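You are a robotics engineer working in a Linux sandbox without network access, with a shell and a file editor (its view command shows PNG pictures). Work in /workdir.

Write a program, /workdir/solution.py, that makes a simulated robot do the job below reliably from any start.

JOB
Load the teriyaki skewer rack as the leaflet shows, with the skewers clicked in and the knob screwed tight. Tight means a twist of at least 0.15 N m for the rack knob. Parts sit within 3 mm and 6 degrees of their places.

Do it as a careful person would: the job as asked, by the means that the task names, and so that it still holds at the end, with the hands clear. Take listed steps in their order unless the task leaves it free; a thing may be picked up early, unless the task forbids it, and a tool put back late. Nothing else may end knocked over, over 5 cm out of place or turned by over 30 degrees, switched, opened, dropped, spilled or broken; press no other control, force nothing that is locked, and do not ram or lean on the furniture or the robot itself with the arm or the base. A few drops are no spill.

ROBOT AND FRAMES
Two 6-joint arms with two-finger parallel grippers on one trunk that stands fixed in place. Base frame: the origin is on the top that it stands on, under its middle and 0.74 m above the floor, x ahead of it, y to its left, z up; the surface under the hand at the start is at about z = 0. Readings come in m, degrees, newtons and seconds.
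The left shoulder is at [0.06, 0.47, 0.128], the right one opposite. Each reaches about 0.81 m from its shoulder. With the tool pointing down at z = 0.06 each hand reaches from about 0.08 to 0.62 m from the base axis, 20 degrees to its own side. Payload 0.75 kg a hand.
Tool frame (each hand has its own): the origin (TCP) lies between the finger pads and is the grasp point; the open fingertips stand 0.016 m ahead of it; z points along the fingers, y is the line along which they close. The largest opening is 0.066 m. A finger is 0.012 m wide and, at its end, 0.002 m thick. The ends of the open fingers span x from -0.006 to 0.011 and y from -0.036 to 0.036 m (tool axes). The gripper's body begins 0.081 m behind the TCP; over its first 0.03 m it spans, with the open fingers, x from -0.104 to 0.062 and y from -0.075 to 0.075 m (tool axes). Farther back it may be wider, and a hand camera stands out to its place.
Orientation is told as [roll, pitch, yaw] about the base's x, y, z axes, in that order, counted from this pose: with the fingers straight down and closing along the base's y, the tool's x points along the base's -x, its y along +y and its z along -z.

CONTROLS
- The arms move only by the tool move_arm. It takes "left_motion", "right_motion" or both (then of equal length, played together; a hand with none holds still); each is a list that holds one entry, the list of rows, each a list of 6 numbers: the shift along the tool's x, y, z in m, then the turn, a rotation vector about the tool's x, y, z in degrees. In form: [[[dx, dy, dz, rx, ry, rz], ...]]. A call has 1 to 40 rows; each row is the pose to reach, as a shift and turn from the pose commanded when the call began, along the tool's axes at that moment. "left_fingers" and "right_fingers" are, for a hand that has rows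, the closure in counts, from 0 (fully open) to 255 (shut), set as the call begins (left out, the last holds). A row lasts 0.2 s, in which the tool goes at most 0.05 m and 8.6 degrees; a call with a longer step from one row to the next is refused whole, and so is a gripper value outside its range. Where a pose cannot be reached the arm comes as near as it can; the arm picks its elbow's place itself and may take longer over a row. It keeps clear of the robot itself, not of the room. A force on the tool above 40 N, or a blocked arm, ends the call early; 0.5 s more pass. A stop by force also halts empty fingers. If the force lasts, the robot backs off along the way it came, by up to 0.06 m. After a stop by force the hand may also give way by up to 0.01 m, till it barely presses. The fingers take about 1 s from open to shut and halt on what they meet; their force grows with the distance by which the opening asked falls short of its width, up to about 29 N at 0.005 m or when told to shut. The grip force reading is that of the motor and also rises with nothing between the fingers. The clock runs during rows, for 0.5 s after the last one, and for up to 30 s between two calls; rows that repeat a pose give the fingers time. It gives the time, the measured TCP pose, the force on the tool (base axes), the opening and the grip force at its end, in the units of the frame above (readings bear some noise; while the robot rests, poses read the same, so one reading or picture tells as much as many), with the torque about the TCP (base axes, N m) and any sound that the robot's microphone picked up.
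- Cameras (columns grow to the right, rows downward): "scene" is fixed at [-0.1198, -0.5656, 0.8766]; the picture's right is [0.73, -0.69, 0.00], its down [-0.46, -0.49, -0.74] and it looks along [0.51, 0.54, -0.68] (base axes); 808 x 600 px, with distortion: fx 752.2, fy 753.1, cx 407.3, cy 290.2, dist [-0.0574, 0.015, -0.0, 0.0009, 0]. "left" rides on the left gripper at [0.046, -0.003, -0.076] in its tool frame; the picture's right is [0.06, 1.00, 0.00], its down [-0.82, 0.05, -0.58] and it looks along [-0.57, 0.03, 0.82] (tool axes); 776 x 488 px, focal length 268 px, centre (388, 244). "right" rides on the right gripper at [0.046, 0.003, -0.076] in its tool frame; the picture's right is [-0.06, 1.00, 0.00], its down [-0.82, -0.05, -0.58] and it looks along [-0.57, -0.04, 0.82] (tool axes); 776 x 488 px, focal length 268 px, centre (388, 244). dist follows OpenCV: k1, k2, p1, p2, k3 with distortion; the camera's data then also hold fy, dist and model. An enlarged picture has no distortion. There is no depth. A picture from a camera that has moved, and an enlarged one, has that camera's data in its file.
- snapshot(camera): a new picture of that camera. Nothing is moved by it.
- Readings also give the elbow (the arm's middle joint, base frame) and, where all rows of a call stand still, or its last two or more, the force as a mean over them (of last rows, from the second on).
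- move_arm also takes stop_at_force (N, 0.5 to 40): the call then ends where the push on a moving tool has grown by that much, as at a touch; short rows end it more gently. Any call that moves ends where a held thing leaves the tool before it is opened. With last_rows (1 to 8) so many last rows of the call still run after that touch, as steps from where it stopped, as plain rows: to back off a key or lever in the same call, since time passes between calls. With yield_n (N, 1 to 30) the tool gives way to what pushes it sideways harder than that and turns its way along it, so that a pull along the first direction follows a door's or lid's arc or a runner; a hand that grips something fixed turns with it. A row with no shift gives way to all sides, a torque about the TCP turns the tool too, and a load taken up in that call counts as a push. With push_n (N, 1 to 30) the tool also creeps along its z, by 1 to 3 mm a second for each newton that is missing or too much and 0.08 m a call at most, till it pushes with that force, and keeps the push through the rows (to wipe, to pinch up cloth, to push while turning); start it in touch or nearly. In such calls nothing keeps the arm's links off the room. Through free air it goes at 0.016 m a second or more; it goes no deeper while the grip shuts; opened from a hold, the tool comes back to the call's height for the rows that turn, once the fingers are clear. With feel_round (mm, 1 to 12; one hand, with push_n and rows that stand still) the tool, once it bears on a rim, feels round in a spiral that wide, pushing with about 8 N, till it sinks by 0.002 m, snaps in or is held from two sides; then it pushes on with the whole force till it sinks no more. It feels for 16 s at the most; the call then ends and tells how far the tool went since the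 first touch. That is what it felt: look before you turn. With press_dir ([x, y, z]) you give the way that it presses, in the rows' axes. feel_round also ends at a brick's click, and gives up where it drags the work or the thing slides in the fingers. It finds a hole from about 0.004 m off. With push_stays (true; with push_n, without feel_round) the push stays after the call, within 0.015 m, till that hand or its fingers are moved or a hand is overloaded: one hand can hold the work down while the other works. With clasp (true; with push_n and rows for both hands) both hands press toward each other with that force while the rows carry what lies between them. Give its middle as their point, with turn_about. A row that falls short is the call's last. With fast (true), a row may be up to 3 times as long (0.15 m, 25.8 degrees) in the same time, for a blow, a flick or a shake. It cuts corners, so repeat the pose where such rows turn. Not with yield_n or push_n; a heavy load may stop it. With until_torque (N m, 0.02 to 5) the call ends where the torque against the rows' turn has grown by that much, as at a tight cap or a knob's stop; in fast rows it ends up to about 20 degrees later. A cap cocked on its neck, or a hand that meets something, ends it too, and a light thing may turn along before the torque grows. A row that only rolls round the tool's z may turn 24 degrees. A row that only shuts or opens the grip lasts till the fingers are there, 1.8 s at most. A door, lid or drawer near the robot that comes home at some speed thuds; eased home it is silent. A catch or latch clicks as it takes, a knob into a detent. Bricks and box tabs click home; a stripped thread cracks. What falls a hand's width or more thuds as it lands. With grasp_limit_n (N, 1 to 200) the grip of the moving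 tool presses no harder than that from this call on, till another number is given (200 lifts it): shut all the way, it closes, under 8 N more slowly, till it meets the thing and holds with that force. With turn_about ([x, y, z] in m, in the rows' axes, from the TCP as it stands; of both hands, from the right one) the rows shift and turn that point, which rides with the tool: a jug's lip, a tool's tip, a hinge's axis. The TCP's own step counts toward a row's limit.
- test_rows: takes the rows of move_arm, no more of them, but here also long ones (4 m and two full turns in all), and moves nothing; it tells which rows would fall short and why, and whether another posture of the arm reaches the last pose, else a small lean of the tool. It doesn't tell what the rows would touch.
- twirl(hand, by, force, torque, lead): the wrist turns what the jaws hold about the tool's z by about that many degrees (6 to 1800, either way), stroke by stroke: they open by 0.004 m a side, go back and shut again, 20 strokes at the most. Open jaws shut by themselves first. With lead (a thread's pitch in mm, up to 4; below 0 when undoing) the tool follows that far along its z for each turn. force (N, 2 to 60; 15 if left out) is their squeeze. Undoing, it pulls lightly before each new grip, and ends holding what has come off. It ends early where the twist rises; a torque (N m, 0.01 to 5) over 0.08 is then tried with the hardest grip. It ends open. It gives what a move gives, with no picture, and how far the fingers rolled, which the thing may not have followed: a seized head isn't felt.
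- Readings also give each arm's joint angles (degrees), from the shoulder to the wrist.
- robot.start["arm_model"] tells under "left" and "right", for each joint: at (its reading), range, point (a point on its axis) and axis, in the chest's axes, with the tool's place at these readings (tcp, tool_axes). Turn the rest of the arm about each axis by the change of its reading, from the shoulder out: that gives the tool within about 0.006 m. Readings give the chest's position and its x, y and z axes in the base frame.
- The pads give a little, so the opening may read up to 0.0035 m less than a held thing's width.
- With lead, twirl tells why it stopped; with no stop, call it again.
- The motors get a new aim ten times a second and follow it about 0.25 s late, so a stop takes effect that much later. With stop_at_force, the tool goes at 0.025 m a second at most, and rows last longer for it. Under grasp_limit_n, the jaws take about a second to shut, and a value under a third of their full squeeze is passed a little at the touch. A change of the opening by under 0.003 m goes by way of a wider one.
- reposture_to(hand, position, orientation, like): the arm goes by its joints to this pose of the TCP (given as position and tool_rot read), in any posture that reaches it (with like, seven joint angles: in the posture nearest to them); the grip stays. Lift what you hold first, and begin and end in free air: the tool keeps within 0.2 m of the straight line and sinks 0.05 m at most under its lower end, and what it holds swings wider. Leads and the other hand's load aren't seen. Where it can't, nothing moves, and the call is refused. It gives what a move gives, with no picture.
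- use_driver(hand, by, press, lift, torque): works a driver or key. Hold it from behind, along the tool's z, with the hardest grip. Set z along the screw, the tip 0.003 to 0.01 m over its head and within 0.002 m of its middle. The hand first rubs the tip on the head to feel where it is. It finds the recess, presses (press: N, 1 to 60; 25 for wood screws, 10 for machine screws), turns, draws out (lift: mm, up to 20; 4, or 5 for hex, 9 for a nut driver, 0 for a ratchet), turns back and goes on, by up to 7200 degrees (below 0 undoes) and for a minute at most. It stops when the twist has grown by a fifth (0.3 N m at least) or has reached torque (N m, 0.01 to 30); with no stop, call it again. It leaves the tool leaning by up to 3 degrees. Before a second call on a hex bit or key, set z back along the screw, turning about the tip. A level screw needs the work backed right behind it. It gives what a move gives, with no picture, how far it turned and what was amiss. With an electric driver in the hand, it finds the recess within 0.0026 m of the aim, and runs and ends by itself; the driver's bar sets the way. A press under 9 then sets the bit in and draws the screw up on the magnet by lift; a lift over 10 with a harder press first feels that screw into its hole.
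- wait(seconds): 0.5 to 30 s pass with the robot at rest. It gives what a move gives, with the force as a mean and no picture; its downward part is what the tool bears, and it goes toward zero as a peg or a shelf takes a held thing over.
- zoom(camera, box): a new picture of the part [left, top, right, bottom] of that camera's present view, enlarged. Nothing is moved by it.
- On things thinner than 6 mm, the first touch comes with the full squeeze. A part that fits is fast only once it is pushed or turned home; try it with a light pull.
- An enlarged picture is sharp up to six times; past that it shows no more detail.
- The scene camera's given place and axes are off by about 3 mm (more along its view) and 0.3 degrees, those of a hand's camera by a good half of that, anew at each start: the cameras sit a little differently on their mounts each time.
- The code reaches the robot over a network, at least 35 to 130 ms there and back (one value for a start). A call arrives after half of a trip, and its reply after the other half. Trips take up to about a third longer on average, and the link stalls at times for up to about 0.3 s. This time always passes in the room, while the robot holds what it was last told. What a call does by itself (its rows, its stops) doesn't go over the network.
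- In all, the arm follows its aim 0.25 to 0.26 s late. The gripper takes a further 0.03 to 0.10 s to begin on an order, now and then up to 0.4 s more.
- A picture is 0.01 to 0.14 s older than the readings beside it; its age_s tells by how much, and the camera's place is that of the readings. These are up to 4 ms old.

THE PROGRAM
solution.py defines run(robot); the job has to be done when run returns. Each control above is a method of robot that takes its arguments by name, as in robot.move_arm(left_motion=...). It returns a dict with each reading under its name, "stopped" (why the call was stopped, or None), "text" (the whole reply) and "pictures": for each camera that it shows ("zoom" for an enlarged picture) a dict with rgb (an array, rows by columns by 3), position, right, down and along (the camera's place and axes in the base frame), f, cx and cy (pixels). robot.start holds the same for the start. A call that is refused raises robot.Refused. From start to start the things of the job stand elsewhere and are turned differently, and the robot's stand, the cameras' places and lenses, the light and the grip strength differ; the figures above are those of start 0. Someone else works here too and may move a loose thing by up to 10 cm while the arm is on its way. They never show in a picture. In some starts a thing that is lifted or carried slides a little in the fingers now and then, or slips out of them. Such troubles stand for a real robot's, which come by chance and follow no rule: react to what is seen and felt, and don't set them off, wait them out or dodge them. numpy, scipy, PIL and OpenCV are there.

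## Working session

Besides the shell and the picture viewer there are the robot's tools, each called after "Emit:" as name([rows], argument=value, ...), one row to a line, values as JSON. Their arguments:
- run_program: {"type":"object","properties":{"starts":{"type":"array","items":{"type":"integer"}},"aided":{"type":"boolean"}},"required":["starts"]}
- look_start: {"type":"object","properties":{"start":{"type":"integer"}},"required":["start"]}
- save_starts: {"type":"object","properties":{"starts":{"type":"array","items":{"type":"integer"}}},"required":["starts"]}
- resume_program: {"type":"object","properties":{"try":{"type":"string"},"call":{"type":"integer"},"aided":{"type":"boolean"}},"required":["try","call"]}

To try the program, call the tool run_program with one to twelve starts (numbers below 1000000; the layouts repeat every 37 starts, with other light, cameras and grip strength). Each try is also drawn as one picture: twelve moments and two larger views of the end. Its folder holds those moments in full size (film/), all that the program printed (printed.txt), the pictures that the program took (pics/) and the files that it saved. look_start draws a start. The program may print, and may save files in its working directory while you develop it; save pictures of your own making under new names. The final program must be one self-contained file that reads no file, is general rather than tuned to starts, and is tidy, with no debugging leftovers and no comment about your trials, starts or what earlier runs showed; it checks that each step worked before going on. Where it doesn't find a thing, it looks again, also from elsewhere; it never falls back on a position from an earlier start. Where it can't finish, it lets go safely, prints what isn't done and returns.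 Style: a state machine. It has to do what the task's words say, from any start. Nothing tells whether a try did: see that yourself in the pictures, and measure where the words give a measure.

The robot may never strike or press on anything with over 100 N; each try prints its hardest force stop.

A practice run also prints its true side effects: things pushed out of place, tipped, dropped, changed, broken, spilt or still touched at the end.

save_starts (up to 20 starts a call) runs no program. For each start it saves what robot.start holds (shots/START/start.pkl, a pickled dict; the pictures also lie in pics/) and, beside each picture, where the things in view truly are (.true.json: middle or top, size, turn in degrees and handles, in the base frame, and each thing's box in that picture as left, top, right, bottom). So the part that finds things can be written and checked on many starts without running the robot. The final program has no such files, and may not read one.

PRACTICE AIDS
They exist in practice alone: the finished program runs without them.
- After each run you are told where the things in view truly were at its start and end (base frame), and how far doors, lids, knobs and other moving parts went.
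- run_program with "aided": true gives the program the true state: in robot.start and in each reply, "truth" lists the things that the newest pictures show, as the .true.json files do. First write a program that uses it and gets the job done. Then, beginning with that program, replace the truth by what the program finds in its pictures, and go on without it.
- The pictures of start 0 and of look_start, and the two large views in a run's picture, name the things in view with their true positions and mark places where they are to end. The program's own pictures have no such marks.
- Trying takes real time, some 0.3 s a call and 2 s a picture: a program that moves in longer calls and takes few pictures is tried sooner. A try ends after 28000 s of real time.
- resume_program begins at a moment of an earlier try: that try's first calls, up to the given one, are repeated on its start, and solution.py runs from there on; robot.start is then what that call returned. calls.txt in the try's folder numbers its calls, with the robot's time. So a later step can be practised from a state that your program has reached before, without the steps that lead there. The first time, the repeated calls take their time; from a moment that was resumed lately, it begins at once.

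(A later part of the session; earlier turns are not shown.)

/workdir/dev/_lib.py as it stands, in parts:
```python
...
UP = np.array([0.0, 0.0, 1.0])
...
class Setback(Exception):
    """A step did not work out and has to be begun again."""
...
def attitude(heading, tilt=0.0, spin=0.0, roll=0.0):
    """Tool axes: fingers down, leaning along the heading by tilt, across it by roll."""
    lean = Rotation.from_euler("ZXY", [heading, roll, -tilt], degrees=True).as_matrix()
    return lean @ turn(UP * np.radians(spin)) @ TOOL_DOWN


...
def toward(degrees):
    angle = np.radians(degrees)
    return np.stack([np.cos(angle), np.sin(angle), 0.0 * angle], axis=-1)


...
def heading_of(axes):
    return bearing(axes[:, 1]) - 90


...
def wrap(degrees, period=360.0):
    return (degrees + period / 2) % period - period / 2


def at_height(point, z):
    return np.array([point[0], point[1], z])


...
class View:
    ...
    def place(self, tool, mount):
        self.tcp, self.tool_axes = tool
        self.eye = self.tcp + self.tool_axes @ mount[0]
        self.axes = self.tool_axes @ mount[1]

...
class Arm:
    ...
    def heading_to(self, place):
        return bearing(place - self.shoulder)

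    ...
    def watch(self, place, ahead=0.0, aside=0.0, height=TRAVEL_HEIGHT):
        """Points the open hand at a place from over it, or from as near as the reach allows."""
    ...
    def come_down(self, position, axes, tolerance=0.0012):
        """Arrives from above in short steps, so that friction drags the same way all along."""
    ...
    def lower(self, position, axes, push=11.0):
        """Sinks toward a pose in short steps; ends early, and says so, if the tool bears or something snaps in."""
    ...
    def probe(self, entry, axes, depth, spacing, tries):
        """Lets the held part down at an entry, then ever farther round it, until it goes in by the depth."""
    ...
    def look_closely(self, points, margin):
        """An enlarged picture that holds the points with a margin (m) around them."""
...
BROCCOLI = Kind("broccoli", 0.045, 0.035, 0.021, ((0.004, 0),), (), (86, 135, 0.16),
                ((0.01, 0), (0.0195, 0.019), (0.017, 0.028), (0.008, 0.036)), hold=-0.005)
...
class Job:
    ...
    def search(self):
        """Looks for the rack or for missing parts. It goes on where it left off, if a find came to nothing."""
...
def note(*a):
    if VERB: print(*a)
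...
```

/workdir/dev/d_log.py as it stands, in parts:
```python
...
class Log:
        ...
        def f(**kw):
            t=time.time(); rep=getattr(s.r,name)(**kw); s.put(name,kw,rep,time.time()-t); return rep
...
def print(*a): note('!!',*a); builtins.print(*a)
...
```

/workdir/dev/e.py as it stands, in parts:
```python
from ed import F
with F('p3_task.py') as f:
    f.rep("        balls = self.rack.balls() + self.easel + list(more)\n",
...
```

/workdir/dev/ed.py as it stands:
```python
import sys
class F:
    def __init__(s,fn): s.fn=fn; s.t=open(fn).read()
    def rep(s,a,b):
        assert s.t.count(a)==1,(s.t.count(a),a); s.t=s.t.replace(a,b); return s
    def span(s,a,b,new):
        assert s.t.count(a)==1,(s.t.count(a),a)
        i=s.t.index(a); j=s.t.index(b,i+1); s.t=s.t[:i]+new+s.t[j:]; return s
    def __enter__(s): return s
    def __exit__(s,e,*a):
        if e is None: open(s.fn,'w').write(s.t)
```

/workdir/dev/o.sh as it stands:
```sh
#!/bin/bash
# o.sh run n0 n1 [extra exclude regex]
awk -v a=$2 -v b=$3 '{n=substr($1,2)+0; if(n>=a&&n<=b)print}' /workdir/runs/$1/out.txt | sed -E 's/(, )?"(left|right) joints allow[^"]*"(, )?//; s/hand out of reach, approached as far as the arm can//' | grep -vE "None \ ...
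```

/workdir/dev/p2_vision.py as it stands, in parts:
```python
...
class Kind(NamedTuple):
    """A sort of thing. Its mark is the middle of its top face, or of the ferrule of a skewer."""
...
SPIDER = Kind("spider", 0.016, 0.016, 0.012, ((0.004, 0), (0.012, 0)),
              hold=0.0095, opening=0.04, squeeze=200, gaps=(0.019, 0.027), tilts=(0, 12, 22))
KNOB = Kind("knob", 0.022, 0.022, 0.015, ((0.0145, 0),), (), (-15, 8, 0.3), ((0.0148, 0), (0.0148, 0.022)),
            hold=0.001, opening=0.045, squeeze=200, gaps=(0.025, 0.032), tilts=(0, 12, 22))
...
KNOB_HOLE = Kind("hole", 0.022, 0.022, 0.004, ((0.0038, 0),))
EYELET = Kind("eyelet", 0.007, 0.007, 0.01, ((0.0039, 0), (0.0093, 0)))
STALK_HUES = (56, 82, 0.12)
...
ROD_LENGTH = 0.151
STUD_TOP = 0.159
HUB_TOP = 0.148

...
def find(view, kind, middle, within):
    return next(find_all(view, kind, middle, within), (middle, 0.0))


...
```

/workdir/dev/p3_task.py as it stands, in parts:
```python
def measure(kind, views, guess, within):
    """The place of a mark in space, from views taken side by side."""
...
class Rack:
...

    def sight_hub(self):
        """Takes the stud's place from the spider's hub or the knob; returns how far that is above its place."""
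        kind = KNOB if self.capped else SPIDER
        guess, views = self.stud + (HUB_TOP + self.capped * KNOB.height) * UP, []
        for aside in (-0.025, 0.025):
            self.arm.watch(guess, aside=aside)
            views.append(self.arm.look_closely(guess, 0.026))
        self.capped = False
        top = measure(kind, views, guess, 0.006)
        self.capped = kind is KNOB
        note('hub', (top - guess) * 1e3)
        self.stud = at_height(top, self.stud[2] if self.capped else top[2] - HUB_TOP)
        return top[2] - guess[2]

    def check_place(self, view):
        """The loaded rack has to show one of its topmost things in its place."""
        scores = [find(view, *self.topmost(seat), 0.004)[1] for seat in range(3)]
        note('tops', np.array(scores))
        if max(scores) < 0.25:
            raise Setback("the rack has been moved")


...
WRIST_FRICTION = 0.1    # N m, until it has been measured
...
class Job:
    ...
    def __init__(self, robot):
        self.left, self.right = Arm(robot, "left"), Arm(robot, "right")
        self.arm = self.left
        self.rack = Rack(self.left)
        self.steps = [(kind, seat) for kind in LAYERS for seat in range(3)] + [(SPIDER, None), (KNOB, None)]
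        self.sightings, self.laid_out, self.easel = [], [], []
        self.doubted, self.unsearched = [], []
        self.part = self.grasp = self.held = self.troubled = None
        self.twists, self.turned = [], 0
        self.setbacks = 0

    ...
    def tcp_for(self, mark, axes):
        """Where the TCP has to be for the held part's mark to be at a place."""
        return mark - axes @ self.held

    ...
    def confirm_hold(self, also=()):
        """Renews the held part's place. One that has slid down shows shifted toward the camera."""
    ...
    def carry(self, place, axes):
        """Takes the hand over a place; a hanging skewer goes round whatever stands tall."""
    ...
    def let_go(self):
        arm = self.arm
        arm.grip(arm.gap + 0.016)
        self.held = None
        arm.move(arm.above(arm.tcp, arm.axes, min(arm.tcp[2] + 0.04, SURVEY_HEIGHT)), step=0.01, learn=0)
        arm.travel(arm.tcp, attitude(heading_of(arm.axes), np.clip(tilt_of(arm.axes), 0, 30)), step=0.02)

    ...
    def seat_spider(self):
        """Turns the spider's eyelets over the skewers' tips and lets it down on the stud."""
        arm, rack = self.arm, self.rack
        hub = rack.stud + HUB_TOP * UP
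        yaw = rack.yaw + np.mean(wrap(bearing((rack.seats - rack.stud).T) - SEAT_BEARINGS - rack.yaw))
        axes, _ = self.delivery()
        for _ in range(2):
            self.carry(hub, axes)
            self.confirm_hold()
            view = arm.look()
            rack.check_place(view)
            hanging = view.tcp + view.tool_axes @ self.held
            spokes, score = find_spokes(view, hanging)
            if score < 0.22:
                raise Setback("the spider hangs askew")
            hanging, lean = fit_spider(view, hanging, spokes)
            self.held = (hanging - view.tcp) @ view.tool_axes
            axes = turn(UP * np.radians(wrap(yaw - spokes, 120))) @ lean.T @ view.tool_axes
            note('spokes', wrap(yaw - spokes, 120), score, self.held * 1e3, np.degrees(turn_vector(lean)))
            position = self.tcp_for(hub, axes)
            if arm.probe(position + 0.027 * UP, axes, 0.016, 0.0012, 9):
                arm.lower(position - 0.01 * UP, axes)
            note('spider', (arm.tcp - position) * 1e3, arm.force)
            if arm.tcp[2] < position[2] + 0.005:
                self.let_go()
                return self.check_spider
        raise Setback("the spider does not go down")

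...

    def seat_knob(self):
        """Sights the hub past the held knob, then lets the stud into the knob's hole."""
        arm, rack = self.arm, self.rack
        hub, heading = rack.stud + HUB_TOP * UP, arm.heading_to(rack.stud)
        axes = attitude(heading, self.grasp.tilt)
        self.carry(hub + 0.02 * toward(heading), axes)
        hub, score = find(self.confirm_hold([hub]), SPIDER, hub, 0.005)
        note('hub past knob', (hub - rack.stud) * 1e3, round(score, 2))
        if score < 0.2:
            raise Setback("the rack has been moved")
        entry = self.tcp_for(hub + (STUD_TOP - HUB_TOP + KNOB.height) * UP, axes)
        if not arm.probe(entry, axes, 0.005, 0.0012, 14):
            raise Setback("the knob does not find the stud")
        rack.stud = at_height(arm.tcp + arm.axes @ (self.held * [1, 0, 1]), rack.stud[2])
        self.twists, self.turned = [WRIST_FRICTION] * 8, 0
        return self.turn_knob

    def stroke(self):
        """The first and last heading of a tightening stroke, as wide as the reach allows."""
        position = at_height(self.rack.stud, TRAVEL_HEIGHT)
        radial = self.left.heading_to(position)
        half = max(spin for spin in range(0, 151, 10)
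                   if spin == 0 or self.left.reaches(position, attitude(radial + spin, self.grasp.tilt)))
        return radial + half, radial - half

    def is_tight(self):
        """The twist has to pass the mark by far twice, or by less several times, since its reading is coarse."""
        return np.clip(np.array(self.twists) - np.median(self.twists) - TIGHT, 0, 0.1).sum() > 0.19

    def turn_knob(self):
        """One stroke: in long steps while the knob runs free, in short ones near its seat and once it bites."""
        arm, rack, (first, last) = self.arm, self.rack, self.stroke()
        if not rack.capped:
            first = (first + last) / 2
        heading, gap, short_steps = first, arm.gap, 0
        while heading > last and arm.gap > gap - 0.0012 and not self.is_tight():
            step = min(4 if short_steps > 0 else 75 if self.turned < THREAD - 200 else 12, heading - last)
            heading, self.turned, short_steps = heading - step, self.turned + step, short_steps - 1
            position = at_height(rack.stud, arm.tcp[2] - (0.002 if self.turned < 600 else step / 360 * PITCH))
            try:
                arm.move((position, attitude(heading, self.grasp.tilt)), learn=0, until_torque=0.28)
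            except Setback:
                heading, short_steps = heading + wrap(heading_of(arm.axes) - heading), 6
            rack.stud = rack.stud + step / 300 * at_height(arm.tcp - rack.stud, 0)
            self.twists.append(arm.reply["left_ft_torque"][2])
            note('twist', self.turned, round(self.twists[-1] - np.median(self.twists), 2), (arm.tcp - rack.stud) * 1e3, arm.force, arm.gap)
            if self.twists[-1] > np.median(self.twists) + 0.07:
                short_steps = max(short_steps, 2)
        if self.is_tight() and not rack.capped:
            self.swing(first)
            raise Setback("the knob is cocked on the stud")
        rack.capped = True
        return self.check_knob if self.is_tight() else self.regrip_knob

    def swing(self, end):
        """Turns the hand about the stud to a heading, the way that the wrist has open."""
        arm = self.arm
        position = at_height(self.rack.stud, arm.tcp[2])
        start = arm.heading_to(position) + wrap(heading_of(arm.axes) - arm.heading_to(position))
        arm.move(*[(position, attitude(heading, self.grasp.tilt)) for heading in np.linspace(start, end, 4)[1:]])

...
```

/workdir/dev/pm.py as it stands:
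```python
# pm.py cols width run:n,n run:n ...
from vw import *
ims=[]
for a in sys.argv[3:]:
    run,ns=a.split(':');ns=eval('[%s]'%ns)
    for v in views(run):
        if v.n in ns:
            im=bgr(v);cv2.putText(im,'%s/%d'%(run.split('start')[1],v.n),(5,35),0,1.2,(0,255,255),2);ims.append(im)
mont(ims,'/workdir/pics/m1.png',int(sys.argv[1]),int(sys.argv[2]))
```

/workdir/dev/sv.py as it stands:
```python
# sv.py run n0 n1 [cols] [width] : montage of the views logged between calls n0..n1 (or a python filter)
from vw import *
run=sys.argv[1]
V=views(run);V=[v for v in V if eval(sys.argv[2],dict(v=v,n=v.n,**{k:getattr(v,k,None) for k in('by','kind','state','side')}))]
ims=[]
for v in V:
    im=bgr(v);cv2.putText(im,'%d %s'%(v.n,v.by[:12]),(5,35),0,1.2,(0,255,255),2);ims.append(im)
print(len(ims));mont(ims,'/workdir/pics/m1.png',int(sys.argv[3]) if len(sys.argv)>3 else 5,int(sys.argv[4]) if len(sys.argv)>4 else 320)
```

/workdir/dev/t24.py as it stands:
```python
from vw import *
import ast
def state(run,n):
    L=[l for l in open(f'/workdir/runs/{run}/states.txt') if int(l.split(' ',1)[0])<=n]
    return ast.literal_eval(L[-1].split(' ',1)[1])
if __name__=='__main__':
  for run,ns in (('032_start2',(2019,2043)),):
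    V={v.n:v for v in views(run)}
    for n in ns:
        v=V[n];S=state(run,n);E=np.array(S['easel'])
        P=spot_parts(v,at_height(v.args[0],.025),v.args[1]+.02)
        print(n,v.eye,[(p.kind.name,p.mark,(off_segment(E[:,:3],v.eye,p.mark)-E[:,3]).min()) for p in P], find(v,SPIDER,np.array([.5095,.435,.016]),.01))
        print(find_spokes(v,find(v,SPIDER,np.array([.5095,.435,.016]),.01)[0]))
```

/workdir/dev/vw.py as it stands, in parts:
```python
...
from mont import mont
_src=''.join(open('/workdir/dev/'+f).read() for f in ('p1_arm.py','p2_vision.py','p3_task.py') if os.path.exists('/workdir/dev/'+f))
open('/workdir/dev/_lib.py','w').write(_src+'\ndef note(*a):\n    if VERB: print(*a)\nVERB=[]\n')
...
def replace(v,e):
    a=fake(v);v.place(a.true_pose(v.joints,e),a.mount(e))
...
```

```bash
cd /workdir/dev; cat > x.py <<'E'
from ed import F
with F('p2_vision.py') as f:
    f.rep("STUD_TOP = 0.159\nHUB_TOP = 0.148","STUD_TOP = 0.159\nHUB_TOP = 0.1465")
    f.rep('''EYELET = Kind(''','''STUD = Kind("stud", 0.189, 0.029, 0.003, ((0.0021, 0),))
EYELET = Kind(''')
with F('p3_task.py') as f:
    f.span("    def sight_hub(self):","    def check_place",'''    def sight_hub(self):
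        """Measures the spider's hub and the stud in it, or the knob; returns how far that is above its place."""
        hub, views = self.stud + HUB_TOP * UP, []
        for aside in (-0.025, 0.025):
            self.arm.watch(hub + 0.011 * UP, aside=aside)
            views.append(self.arm.look_closely([hub, hub + KNOB.height * UP], 0.024))
        self.capped = max(find(views[0], KNOB, hub + (KNOB.height + rise) * UP, 0.007)[1] for rise in (0, 0.006)) > 0.2
        kind, guess = (KNOB, hub + KNOB.height * UP) if self.capped else (SPIDER, hub)
        top = tip = measure(kind, views, guess, 0.006)
        if not self.capped:
            tip = np.mean([find(view, STUD, top + (STUD_TOP - HUB_TOP) * UP, 0.0017)[0] for view in views], axis=0)
        note('hub', (top - guess) * 1e3, (tip - top) * 1e3)
        self.stud = at_height(tip, self.stud[2] if self.capped else top[2] - HUB_TOP)
        return top[2] - guess[2]

''')
    f.rep("if arm.tcp[2] < position[2] + 0.005:\n                self.let_go()","if arm.tcp[2] < position[2] + 0.006:\n                self.let_go()")
    f.rep("arm.probe(position + 0.027 * UP, axes, 0.016","arm.probe(position + 0.0285 * UP, axes, 0.016")
    f.span("    def seat_knob(self):","    def stroke(self)",'''    def seat_knob(self):
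        """Sights the hub past the held knob, feels how high the stud is, then lets it into the knob's hole."""
        arm, rack = self.arm, self.rack
        hub, heading = rack.stud + HUB_TOP * UP, arm.heading_to(rack.stud)
        axes = attitude(heading, self.grasp.tilt)
        self.carry(hub + 0.02 * toward(heading), axes)
        if find(self.confirm_hold([hub]), SPIDER, hub, 0.0035)[1] < 0.18:
            raise Setback("the rack has been moved")
        entry = self.tcp_for(rack.stud + (STUD_TOP + KNOB.height) * UP, axes)
        beside = entry + 0.006 * axes[:, 1]
        arm.come_down(beside + 0.007 * UP, axes)
        arm.lower(beside - 0.009 * UP, axes, push=9)
        note('stud felt', (arm.tcp - entry) * 1e3)
        rack.capped, self.twists, self.turned = True, [WRIST_FRICTION] * 8, 0
        if not arm.probe(at_height(entry, arm.tcp[2]), axes, 0.0038, 0.0012, 14):
            rack.capped = False
            raise Setback("the knob does not find the stud")
        rack.stud = at_height(arm.tcp + arm.axes @ (self.held * [1, 0, 1]), rack.stud[2])
        return self.turn_knob

''')
    f.rep('''        if not rack.capped:
            first = (first + last) / 2
        heading, gap''','''        starting = not self.turned and abs(wrap(heading_of(arm.axes) - first)) > 10
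        if starting:
            first = (first + last) / 2
        heading, gap''')
    f.rep('''        if self.is_tight() and not rack.capped:
            self.swing(first)
            raise Setback("the knob is cocked on the stud")
        rack.capped = True
''','''        if self.is_tight() and starting:
            self.swing(2 * first - last)
            rack.capped = False
            raise Setback("the knob is cocked on the stud")
''')
    f.rep("        self.twists, self.turned = [], 0\n","        self.twists, self.turned = [WRIST_FRICTION] * 8, 0\n")
E
python x.py; for s in 190 191; do n=$(grep "fell short" ../runs/033_start$s/out.txt | head -1| sed 's/^\[\([0-9]*\).*/\1/'); H=8 W=200 ./o.sh 033_start$s $((n-14)) $n "measure|fit|seen|pile"; done;  n=$(grep "===== 3 " ../runs/033_start188/out.txt | head -1| sed 's/^\[\([0-9]*\).*/\1/'); H=40 W=120 ./o.sh 033_start188 $n 1400 "lags|-- |rack \[|measure|fit|tilt [0-9]*$"
```

```text
[328] >> move_arm None ["left : row 1 (row 1: the arm would meet the robot's body; short by 0.003 m and 0.0 degrees)"]
[328] !! pick: the arm fell short
[328] -- recover
[331] >> move_arm None ["left : row 2 (row 2: the arm would meet the robot's body; short by 0.003 m and 1.0 degrees)"]
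[331] !! pick: the arm fell short
[331] -- recover
[1096] pile [ 0.95 -2.66 0. ] 0.55
[1096] ===== 3 broccoli 2 setbacks 0 clock 1417.6 real 1697
[1105] stance right [ 411.55 -164.06 42.44] [0. 0. 1.]
[1106] rescue [41.03 10. -0.01 0. ] spin 0 0
[1124] truth broccoli crown [ 404. -168. 29.] [6. 2.35 8.57] tilt 0 yaw 172
[1127] gripped [-0.39 0.05 0.67] 0.0368 [41.03 22.26 97.55 -1.52 52.64 -5.1 ]
[1129] put [279.89 -9.52 10. ] 0 1
[1148] truth broccoli crown [275. -12. 29.] [4.28 3.46 7.47] tilt 2 yaw 170
[1148] set down [ 0.08 -0.11 -3.53] [64.36 30.04 84.76 -1.34 57.48 -5.23]
[1155] seen br(288,-12)
[1155] ===== 3 broccoli 2 setbacks 1 clock 1498.1 real 1775
[1157] grasp left [288.07 -11.66 45. ] 15 0
[1159] seen br*(290,-15)
[1159] !! approach: the broccoli is not where it was
[1183] pile [ 0. -6. 0.] 0.0
[1185] pile [ 0. -6. 0.] 0.0
[1187] pile [ 0. -6. 0.] 0.0
[1190] seen br(281,-10) kn(225,111)
[1192] seen br(281,-11)
[1194] seen br(283,-11)
[1196] seen 
[1199] seen br(288,-13)
[1201] seen kn(232,109) br(289,-13)
[1204] seen 
[1206] seen 
[1209] seen 
[1211] seen 
[1213] seen kn(248,123)
[1215] seen 
[1217] seen 
[1219] seen 
[1221] seen 
[1223] seen 
[1225] seen sp(429,468)
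[1227] seen sp(430,469)
[1227] ===== 3 broccoli 2 setbacks 3 clock 1645.1 real 1961
[1229] grasp left [288.97 -12.84 45. ] 15 -50
[1231] seen br*(290,-15)
[1231] !! approach: the broccoli is not where it was
[1255] pile [ 0. -6. 0.] 0.0
```

```bash
cd /workdir/dev; cat > t37.py <<'E'
from t24 import *
import _lib
for run,ns in (('033_start188',(1155,1159,1231)),):
    V={v.n:v for v in views(run)}
    for n in ns:
        v=V[n];print(n,find(v,BROCCOLI,at_height(v.args[0],.045),.04),find(v,BROCCOLI._replace(hues=None),at_height(v.args[0],.045),.04))
E
python t37.py; grep -E "!!" ../runs/033_start186/out.txt ../runs/033_start192/out.txt | cut -c1-100; n=$(grep "===== 5 " ../runs/033_start189/out.txt | head -1| sed 's/^\[\([0-9]*\).*/\1/'); H=75 W=110 ./o.sh 033_start189 $n 2420 "lags|-- |rack \[|measure|fit|seen|tilt [0-9]*$|>>|=====|gripped|set down|at grasp|rod ahead|grasp left|pile.* 0.0$"
```

```text
1155 (array([ 0.29, -0.01,  0.04]), 0.5999301075935364) (array([ 0.29, -0.01,  0.04]), 0.6848004460334778)
1159 (array([ 0.29, -0.01,  0.04]), 0.18869653344154358) (array([ 0.29, -0.01,  0.04]), 0.9130765199661255)
1231 (array([ 0.29, -0.01,  0.04]), 0.21676628291606903) (array([ 0.29, -0.01,  0.04]), 0.872081995010376)
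../runs/033_start186/out.txt:[751] !! thread: stopped in row 11 (left hand): the held thing left the
../runs/033_start186/out.txt:[1241] !! approach: the broccoli is not where it was
../runs/033_start192/out.txt:[973] !! approach: the pineapple is not where it was
[1059] pile [ 1.42 -1.04 0. ] 0.31
[1077] truth broccoli crown [457. -27. 33.] [-5.19 9.51 8.76] tilt 0 yaw 122
[1077] held [ 0.13 -0. -1.66] [-6.78 0.45 3.93] 0.58 0.0369
[1081] truth broccoli crown [387. 97. 225.] [4. 9.12 9.05] tilt 0 yaw 122
[1081] held [-6.65 0.45 2.27] [-1.31 0.48 0.76] 0.67 0.0369
[1082] truth broccoli crown [387. 97. 225.] [4. 9.12 9.05] tilt 0 yaw 122
[1108] probe 0 [ 3.31 0.52 -9.59] [ 2.2 -0.9 9.4]
[1122] !! check_pile: the broccoli is not on its skewer
[1160] stance left [352.65 110.34 32.55] [0.7 0.53 0.48]
[1161] draw [340.42 101.08 43.03] [321.96 77.57 43.03] 0.01 40 0 -90
[1173] truth broccoli crown [345. 108. 27.] [-3.69 8.38 31.39] tilt 69 yaw -61
[1174] drawn [-0.07 -2.22 4.98] [-2.7 7. 3.7]
[1175] truth broccoli crown [337. 92. 31.] [-8.23 22.88 30.13] tilt 39 yaw -13
[1186] stance left [348.74 115.33 29.84] [0.78 0.42 0.46]
[1187] draw [335.14 107.9 40.62] [321.96 77.57 40.62] 0.01 40 0 90
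[1200] truth broccoli crown [339. 116. 28.] [ -6.41 -11.32 26.4 ] tilt 64 yaw 84
[1201] drawn [ 0.83 0.85 -0.61] [-2.5 8.5 0.7]
[1202] truth broccoli crown [341. 109. 27.] [ -4.53 -38.66 23.99] tilt 65 yaw 106
[1213] stance left [349.46 111.26 34.61] [0.73 0.46 0.5 ]
[1214] draw [336.68 103.14 44.75] [321.96 77.57 44.75] 0.01 40 0 0
[1231] truth broccoli crown [344. 105. 28.] [ 2.47 -5.73 28.85] tilt 69 yaw -135
[1232] drawn [ 7.68 1.83 -0.63] [-2.6 9.3 7.4]
[1233] truth broccoli crown [336. 87. 30.] [-2.74 -2.89 33.55] tilt 47 yaw -105
[1327] stance right [ 458.03 -106.05 42.83] [0. 0. 1.]
[1328] rescue [42.44 10. -0.01 0. ] spin 0 0
[1345] truth broccoli crown [450. -98. 29.] [-1.69 11.12 7.77] tilt 0 yaw 125
[1349] put [150. 55. 0.] 0 1
[1366] truth broccoli crown [140. 62. 19.] [-4.8 10.59 8.28] tilt 0 yaw 126
[1434] truth broccoli crown [140. 62. 19.] [ 8.18 -2.18 8.2 ] tilt 0 yaw -26
[1434] held [-2.7 -0. -5.71] [ 2.3 -2.33 -0.63] 0.63 0.0359
[1438] truth broccoli crown [393. 96. 227.] [5.41 6.28 9.12] tilt 0 yaw -27
[1438] held [-0.4 -2.33 -6.34] [ 0.05 -0.08 -0.02] 0.58 0.0359
[1439] truth broccoli crown [393. 96. 227.] [5.48 6.18 9.12] tilt 0 yaw -27
[1457] probe 0 [ 0.39 0.27 -13.53] [ 1.4 -2.1 1.5]
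[1467] pile [-1.57 1. 0. ] 0.62
[1475] stance left [350.11 103.04 32.79] [0.77 0.37 0.53]
[1476] draw [336.72 96.56 42.47] [321.96 77.57 42.47] 0.01 40 0 180
[1491] truth broccoli crown [341. 104. 27.] [ 4.34 -5.06 27.37] tilt 65 yaw 15
[1492] drawn [5.97 1.03 1.98] [-0.9 4.2 8.7]
[1493] truth broccoli crown [338. 94. 28.] [16.34 -2.26 31.92] tilt 55 yaw 63
[1550] stance left [346.12 108.86 32.76] [0.69 0.53 0.5 ]
[1551] draw [334.12 99.61 42.91] [321.96 77.57 42.91] 0.01 40 0 0
[1567] truth broccoli crown [342. 101. 27.] [ 4.62 -8.14 28.01] tilt 70 yaw -160
[1568] drawn [ 2.95 1.72 -7.91] [-1.6 7.6 3.2]
[1569] truth broccoli crown [339. 74. 28.] [ 4.5 -16.2 26.59] tilt 56 yaw -110
[1608] stance left [346. 86.33 33.02] [0.67 0.55 0.5 ]
[1609] rescue [54.17 30. -0.01 20. ] spin 110 0.002
[1627] truth broccoli crown [339. 83. 27.] [-12.36 -1.43 6.45] tilt 65 yaw -151
[1631] put [150. 55. 0.] 25 1
[1672] stance left [364.12 85.15 10.95] [ 0.59 0.45 -0.67]
[1673] draw [353.81 77.2 41.55] [322.13 77.38 41.55] 0.005 40 -15 -90
[1688] truth broccoli crown [355. 85. 28.] [ 5.3 12.06 31.5 ] tilt 149 yaw 125
[1689] drawn [2.21 0.77 1.46] [ 3.3 -8.7 -1.9]
[1690] truth broccoli crown [341. 83. 29.] [-9.08 22.46 26.95] tilt 109 yaw 105
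[1741] stance left [349.5 84.42 29.09] [1. 0.01 0.08]
[1742] rescue [45.33 50. -0.01 0. ] spin 101 0.002
[1760] truth broccoli crown [338. 90. 29.] [-13.86 -1.24 5.98] tilt 98 yaw 94
[1764] put [150. 55. 0.] 25 1
[1784] truth broccoli crown [157. 51. 19.] [-4.84 3.64 5.07] tilt 100 yaw 82
[1799] stance right [ 451.58 -177.63 42.7 ] [0. 0. 1.]
[1800] rescue [36.75 10. -0.01 0. ] spin 0 0
[1818] truth broccoli crown [ 445. -170. 29.] [-1.17 10.4 9.58] tilt 0 yaw 177
[1822] put [321.31 -21.37 10. ] 0 1
[1838] truth broccoli crown [315. -15. 29.] [-3.04 8.87 10.2 ] tilt 0 yaw 176
[1862] truth broccoli crown [315. -15. 29.] [ 9.72 0.95 10.02] tilt 0 yaw -11
[1862] held [-2.02 0. -4.13] [ 1.78 -1. -0.47] 0.72 0.0372
[1866] truth broccoli crown [305. 145. 223.] [ 5.03 6.2 10.71] tilt 0 yaw -10
[1866] held [-0.24 -1. -4.59] [ 0.05 0.03 -0.01] 0.62 0.0372
[1867] truth broccoli crown [305. 145. 223.] [ 5.03 6.19 10.71] tilt 0 yaw -10
[1893] probe 0 [ -0.85 0.62 -15.08] [-0.5 -0.1 1.8]
[1903] pile [ 0.57 -1.07 0. ] 0.62
[1911] stance left [150.99 30.47 16.37] [-0.18 -0.98 -0.01]
[1912] rescue [-85.16 -30. -0.01 80. ] spin -8 0
[1930] truth broccoli crown [158. 52. 19.] [10.06 3.39 7.82] tilt 98 yaw 125
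[1935] put [150. 55. 0.] 25 1
```

```bash
cd /workdir/dev; awk '{n=substr($1,2)+0; if(n>=1060&&n<=1116)print}' ../runs/033_start189/out.txt | sed 's/  */ /g' | cut -c1-130 | grep -v truth; python pm.py 5 320 033_start189:1063,1066,1068,1077,1081; python sv.py 033_start189 "1060<n<1083" 6 266; cat > t38.py <<'E'
import glob,re,collections,numpy as np
np.set_printoptions(precision=1,suppress=True,linewidth=200)
D=collections.defaultdict(list);P=collections.defaultdict(list);W=collections.defaultdict(list)
for r in sorted(glob.glob('/workdir/runs/03[23]*')):
    kind=None;prev='';last=None
    for l in open(r+'/out.txt'):
        m=re.search(r'===== \d+ (\w+)',l)
        if m: kind=m.group(1)
        m=re.match(r'\[(\d+)\] held \[(.*?)\] \[(.*?)\]',l)
        if m and 'at grasp' in prev: D[kind].append((round(np.linalg.norm(np.array(m[3].split(),float)),1),r[15:].replace('_start','/')+':'+m[1]))
        m=re.match(r'\[(\d+)\] probe (\d+) \[(.*?)\]',l)
        if m: P[kind].append(float(m[3].split()[2]))
        m=re.match(r'\[(\d+)\] +down \[(.*?)\]',l)
        if m and float(m[2].split()[2])>4: W[kind].append(r[15:].replace('_start','/')+':'+m[1]+'/%d'%(cnt))
        cnt=cnt+1 if m else 1
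        if 'truth' not in l: prev=l
for k in ('chicken','mushroom','pineapple','broccoli'):
    print(k,len(D[k]),np.percentile([d[0] for d in D[k]],(50,90)),[(float(a),b) for a,b in sorted(D[k])[-3:]]);print('   probes',np.sort([p for p in P[k] if p>-12.5]),'blocked',W[k])
E
python t38.py
```

```text
[1062] grasp left [440.11 -25.89 45. ] 30 50
[1064] seen br(449,-35)
[1069] fit [450.17 -35.87 27.1 ] tilt 19 52 0.74
[1069] measure broccoli [450.58 -36.11 43.1 ] [0.76 0.76] 0.05
[1069] measure broccoli [450.43 -36.05 42.96] [0.76 0.71] 0.04
[1074] at grasp [ 0.36 0.28 -0.05] [ 0.7 -1.1 2.3]
[1077] held [ 0.13 -0. -1.66] [-6.78 0.45 3.93] 0.58 0.0369
[1081] held [-6.65 0.45 2.27] [-1.31 0.48 0.76] 0.67 0.0369
[1082] rod ahead [0.29 0.28 0. ] [0.29 0.28 0. ] 0.7
[1108] lags -0.3/2 -1.5/2 -0.8/-1 -1.4/2 0.3/2 -0.6/3 1.3/2 3.4/6 3.7/6 5.4/9
[1108] probe 0 [ 3.31 0.52 -9.59] [ 2.2 -0.9 9.4]
[1109] down [0.8 0.09 0.75] [0.3 0.4 4.6]
[1110] down [-0.49 0.41 -0.44] [-1.6 0.9 4. ]
[1111] down [ 0.1 -1.26 1.32] [0. 0.6 3.8]
[1112] down [ 0.12 -0.41 -0.55] [-0.4 0.1 2. ]
[1113] >> move_arm None ['heard: thud']
6
chicken 147 [1.4 2.5] [(3.6, '32/85:393'), (3.7, '33/186:401'), (4.3, '32/83:267')]
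   probes [-12.3 -12.2 -12.1 -12.1 -12.  -10.9  -3.4   4.8   5.7   6.9] blocked ['33/194:362/1']
mushroom 74 [1.6 3. ] [(3.7, '32/85:842'), (3.8, '32/82:657'), (3.8, '32/85:894')]
   probes [] blocked []
pineapple 81 [1.6 2.7] [(3.1, '32/82:1219'), (3.4, '32/3:1005'), (3.4, '33/185:783')]
   probes [-12.3 -12.2 -11.9] blocked []
broccoli 81 [2.2 4.4] [(7.8, '33/189:1077'), (7.9, '33/196:1105'), (8.6, '32/41:2642')]
   probes [-12.4 -12.2  -9.9  -9.6  -6.2  -6. ] blocked ['32/41:1921/1', '32/41:2665/1', '32/74:1321/1', '32/85:1662/3', '33/196:1150/2']
```

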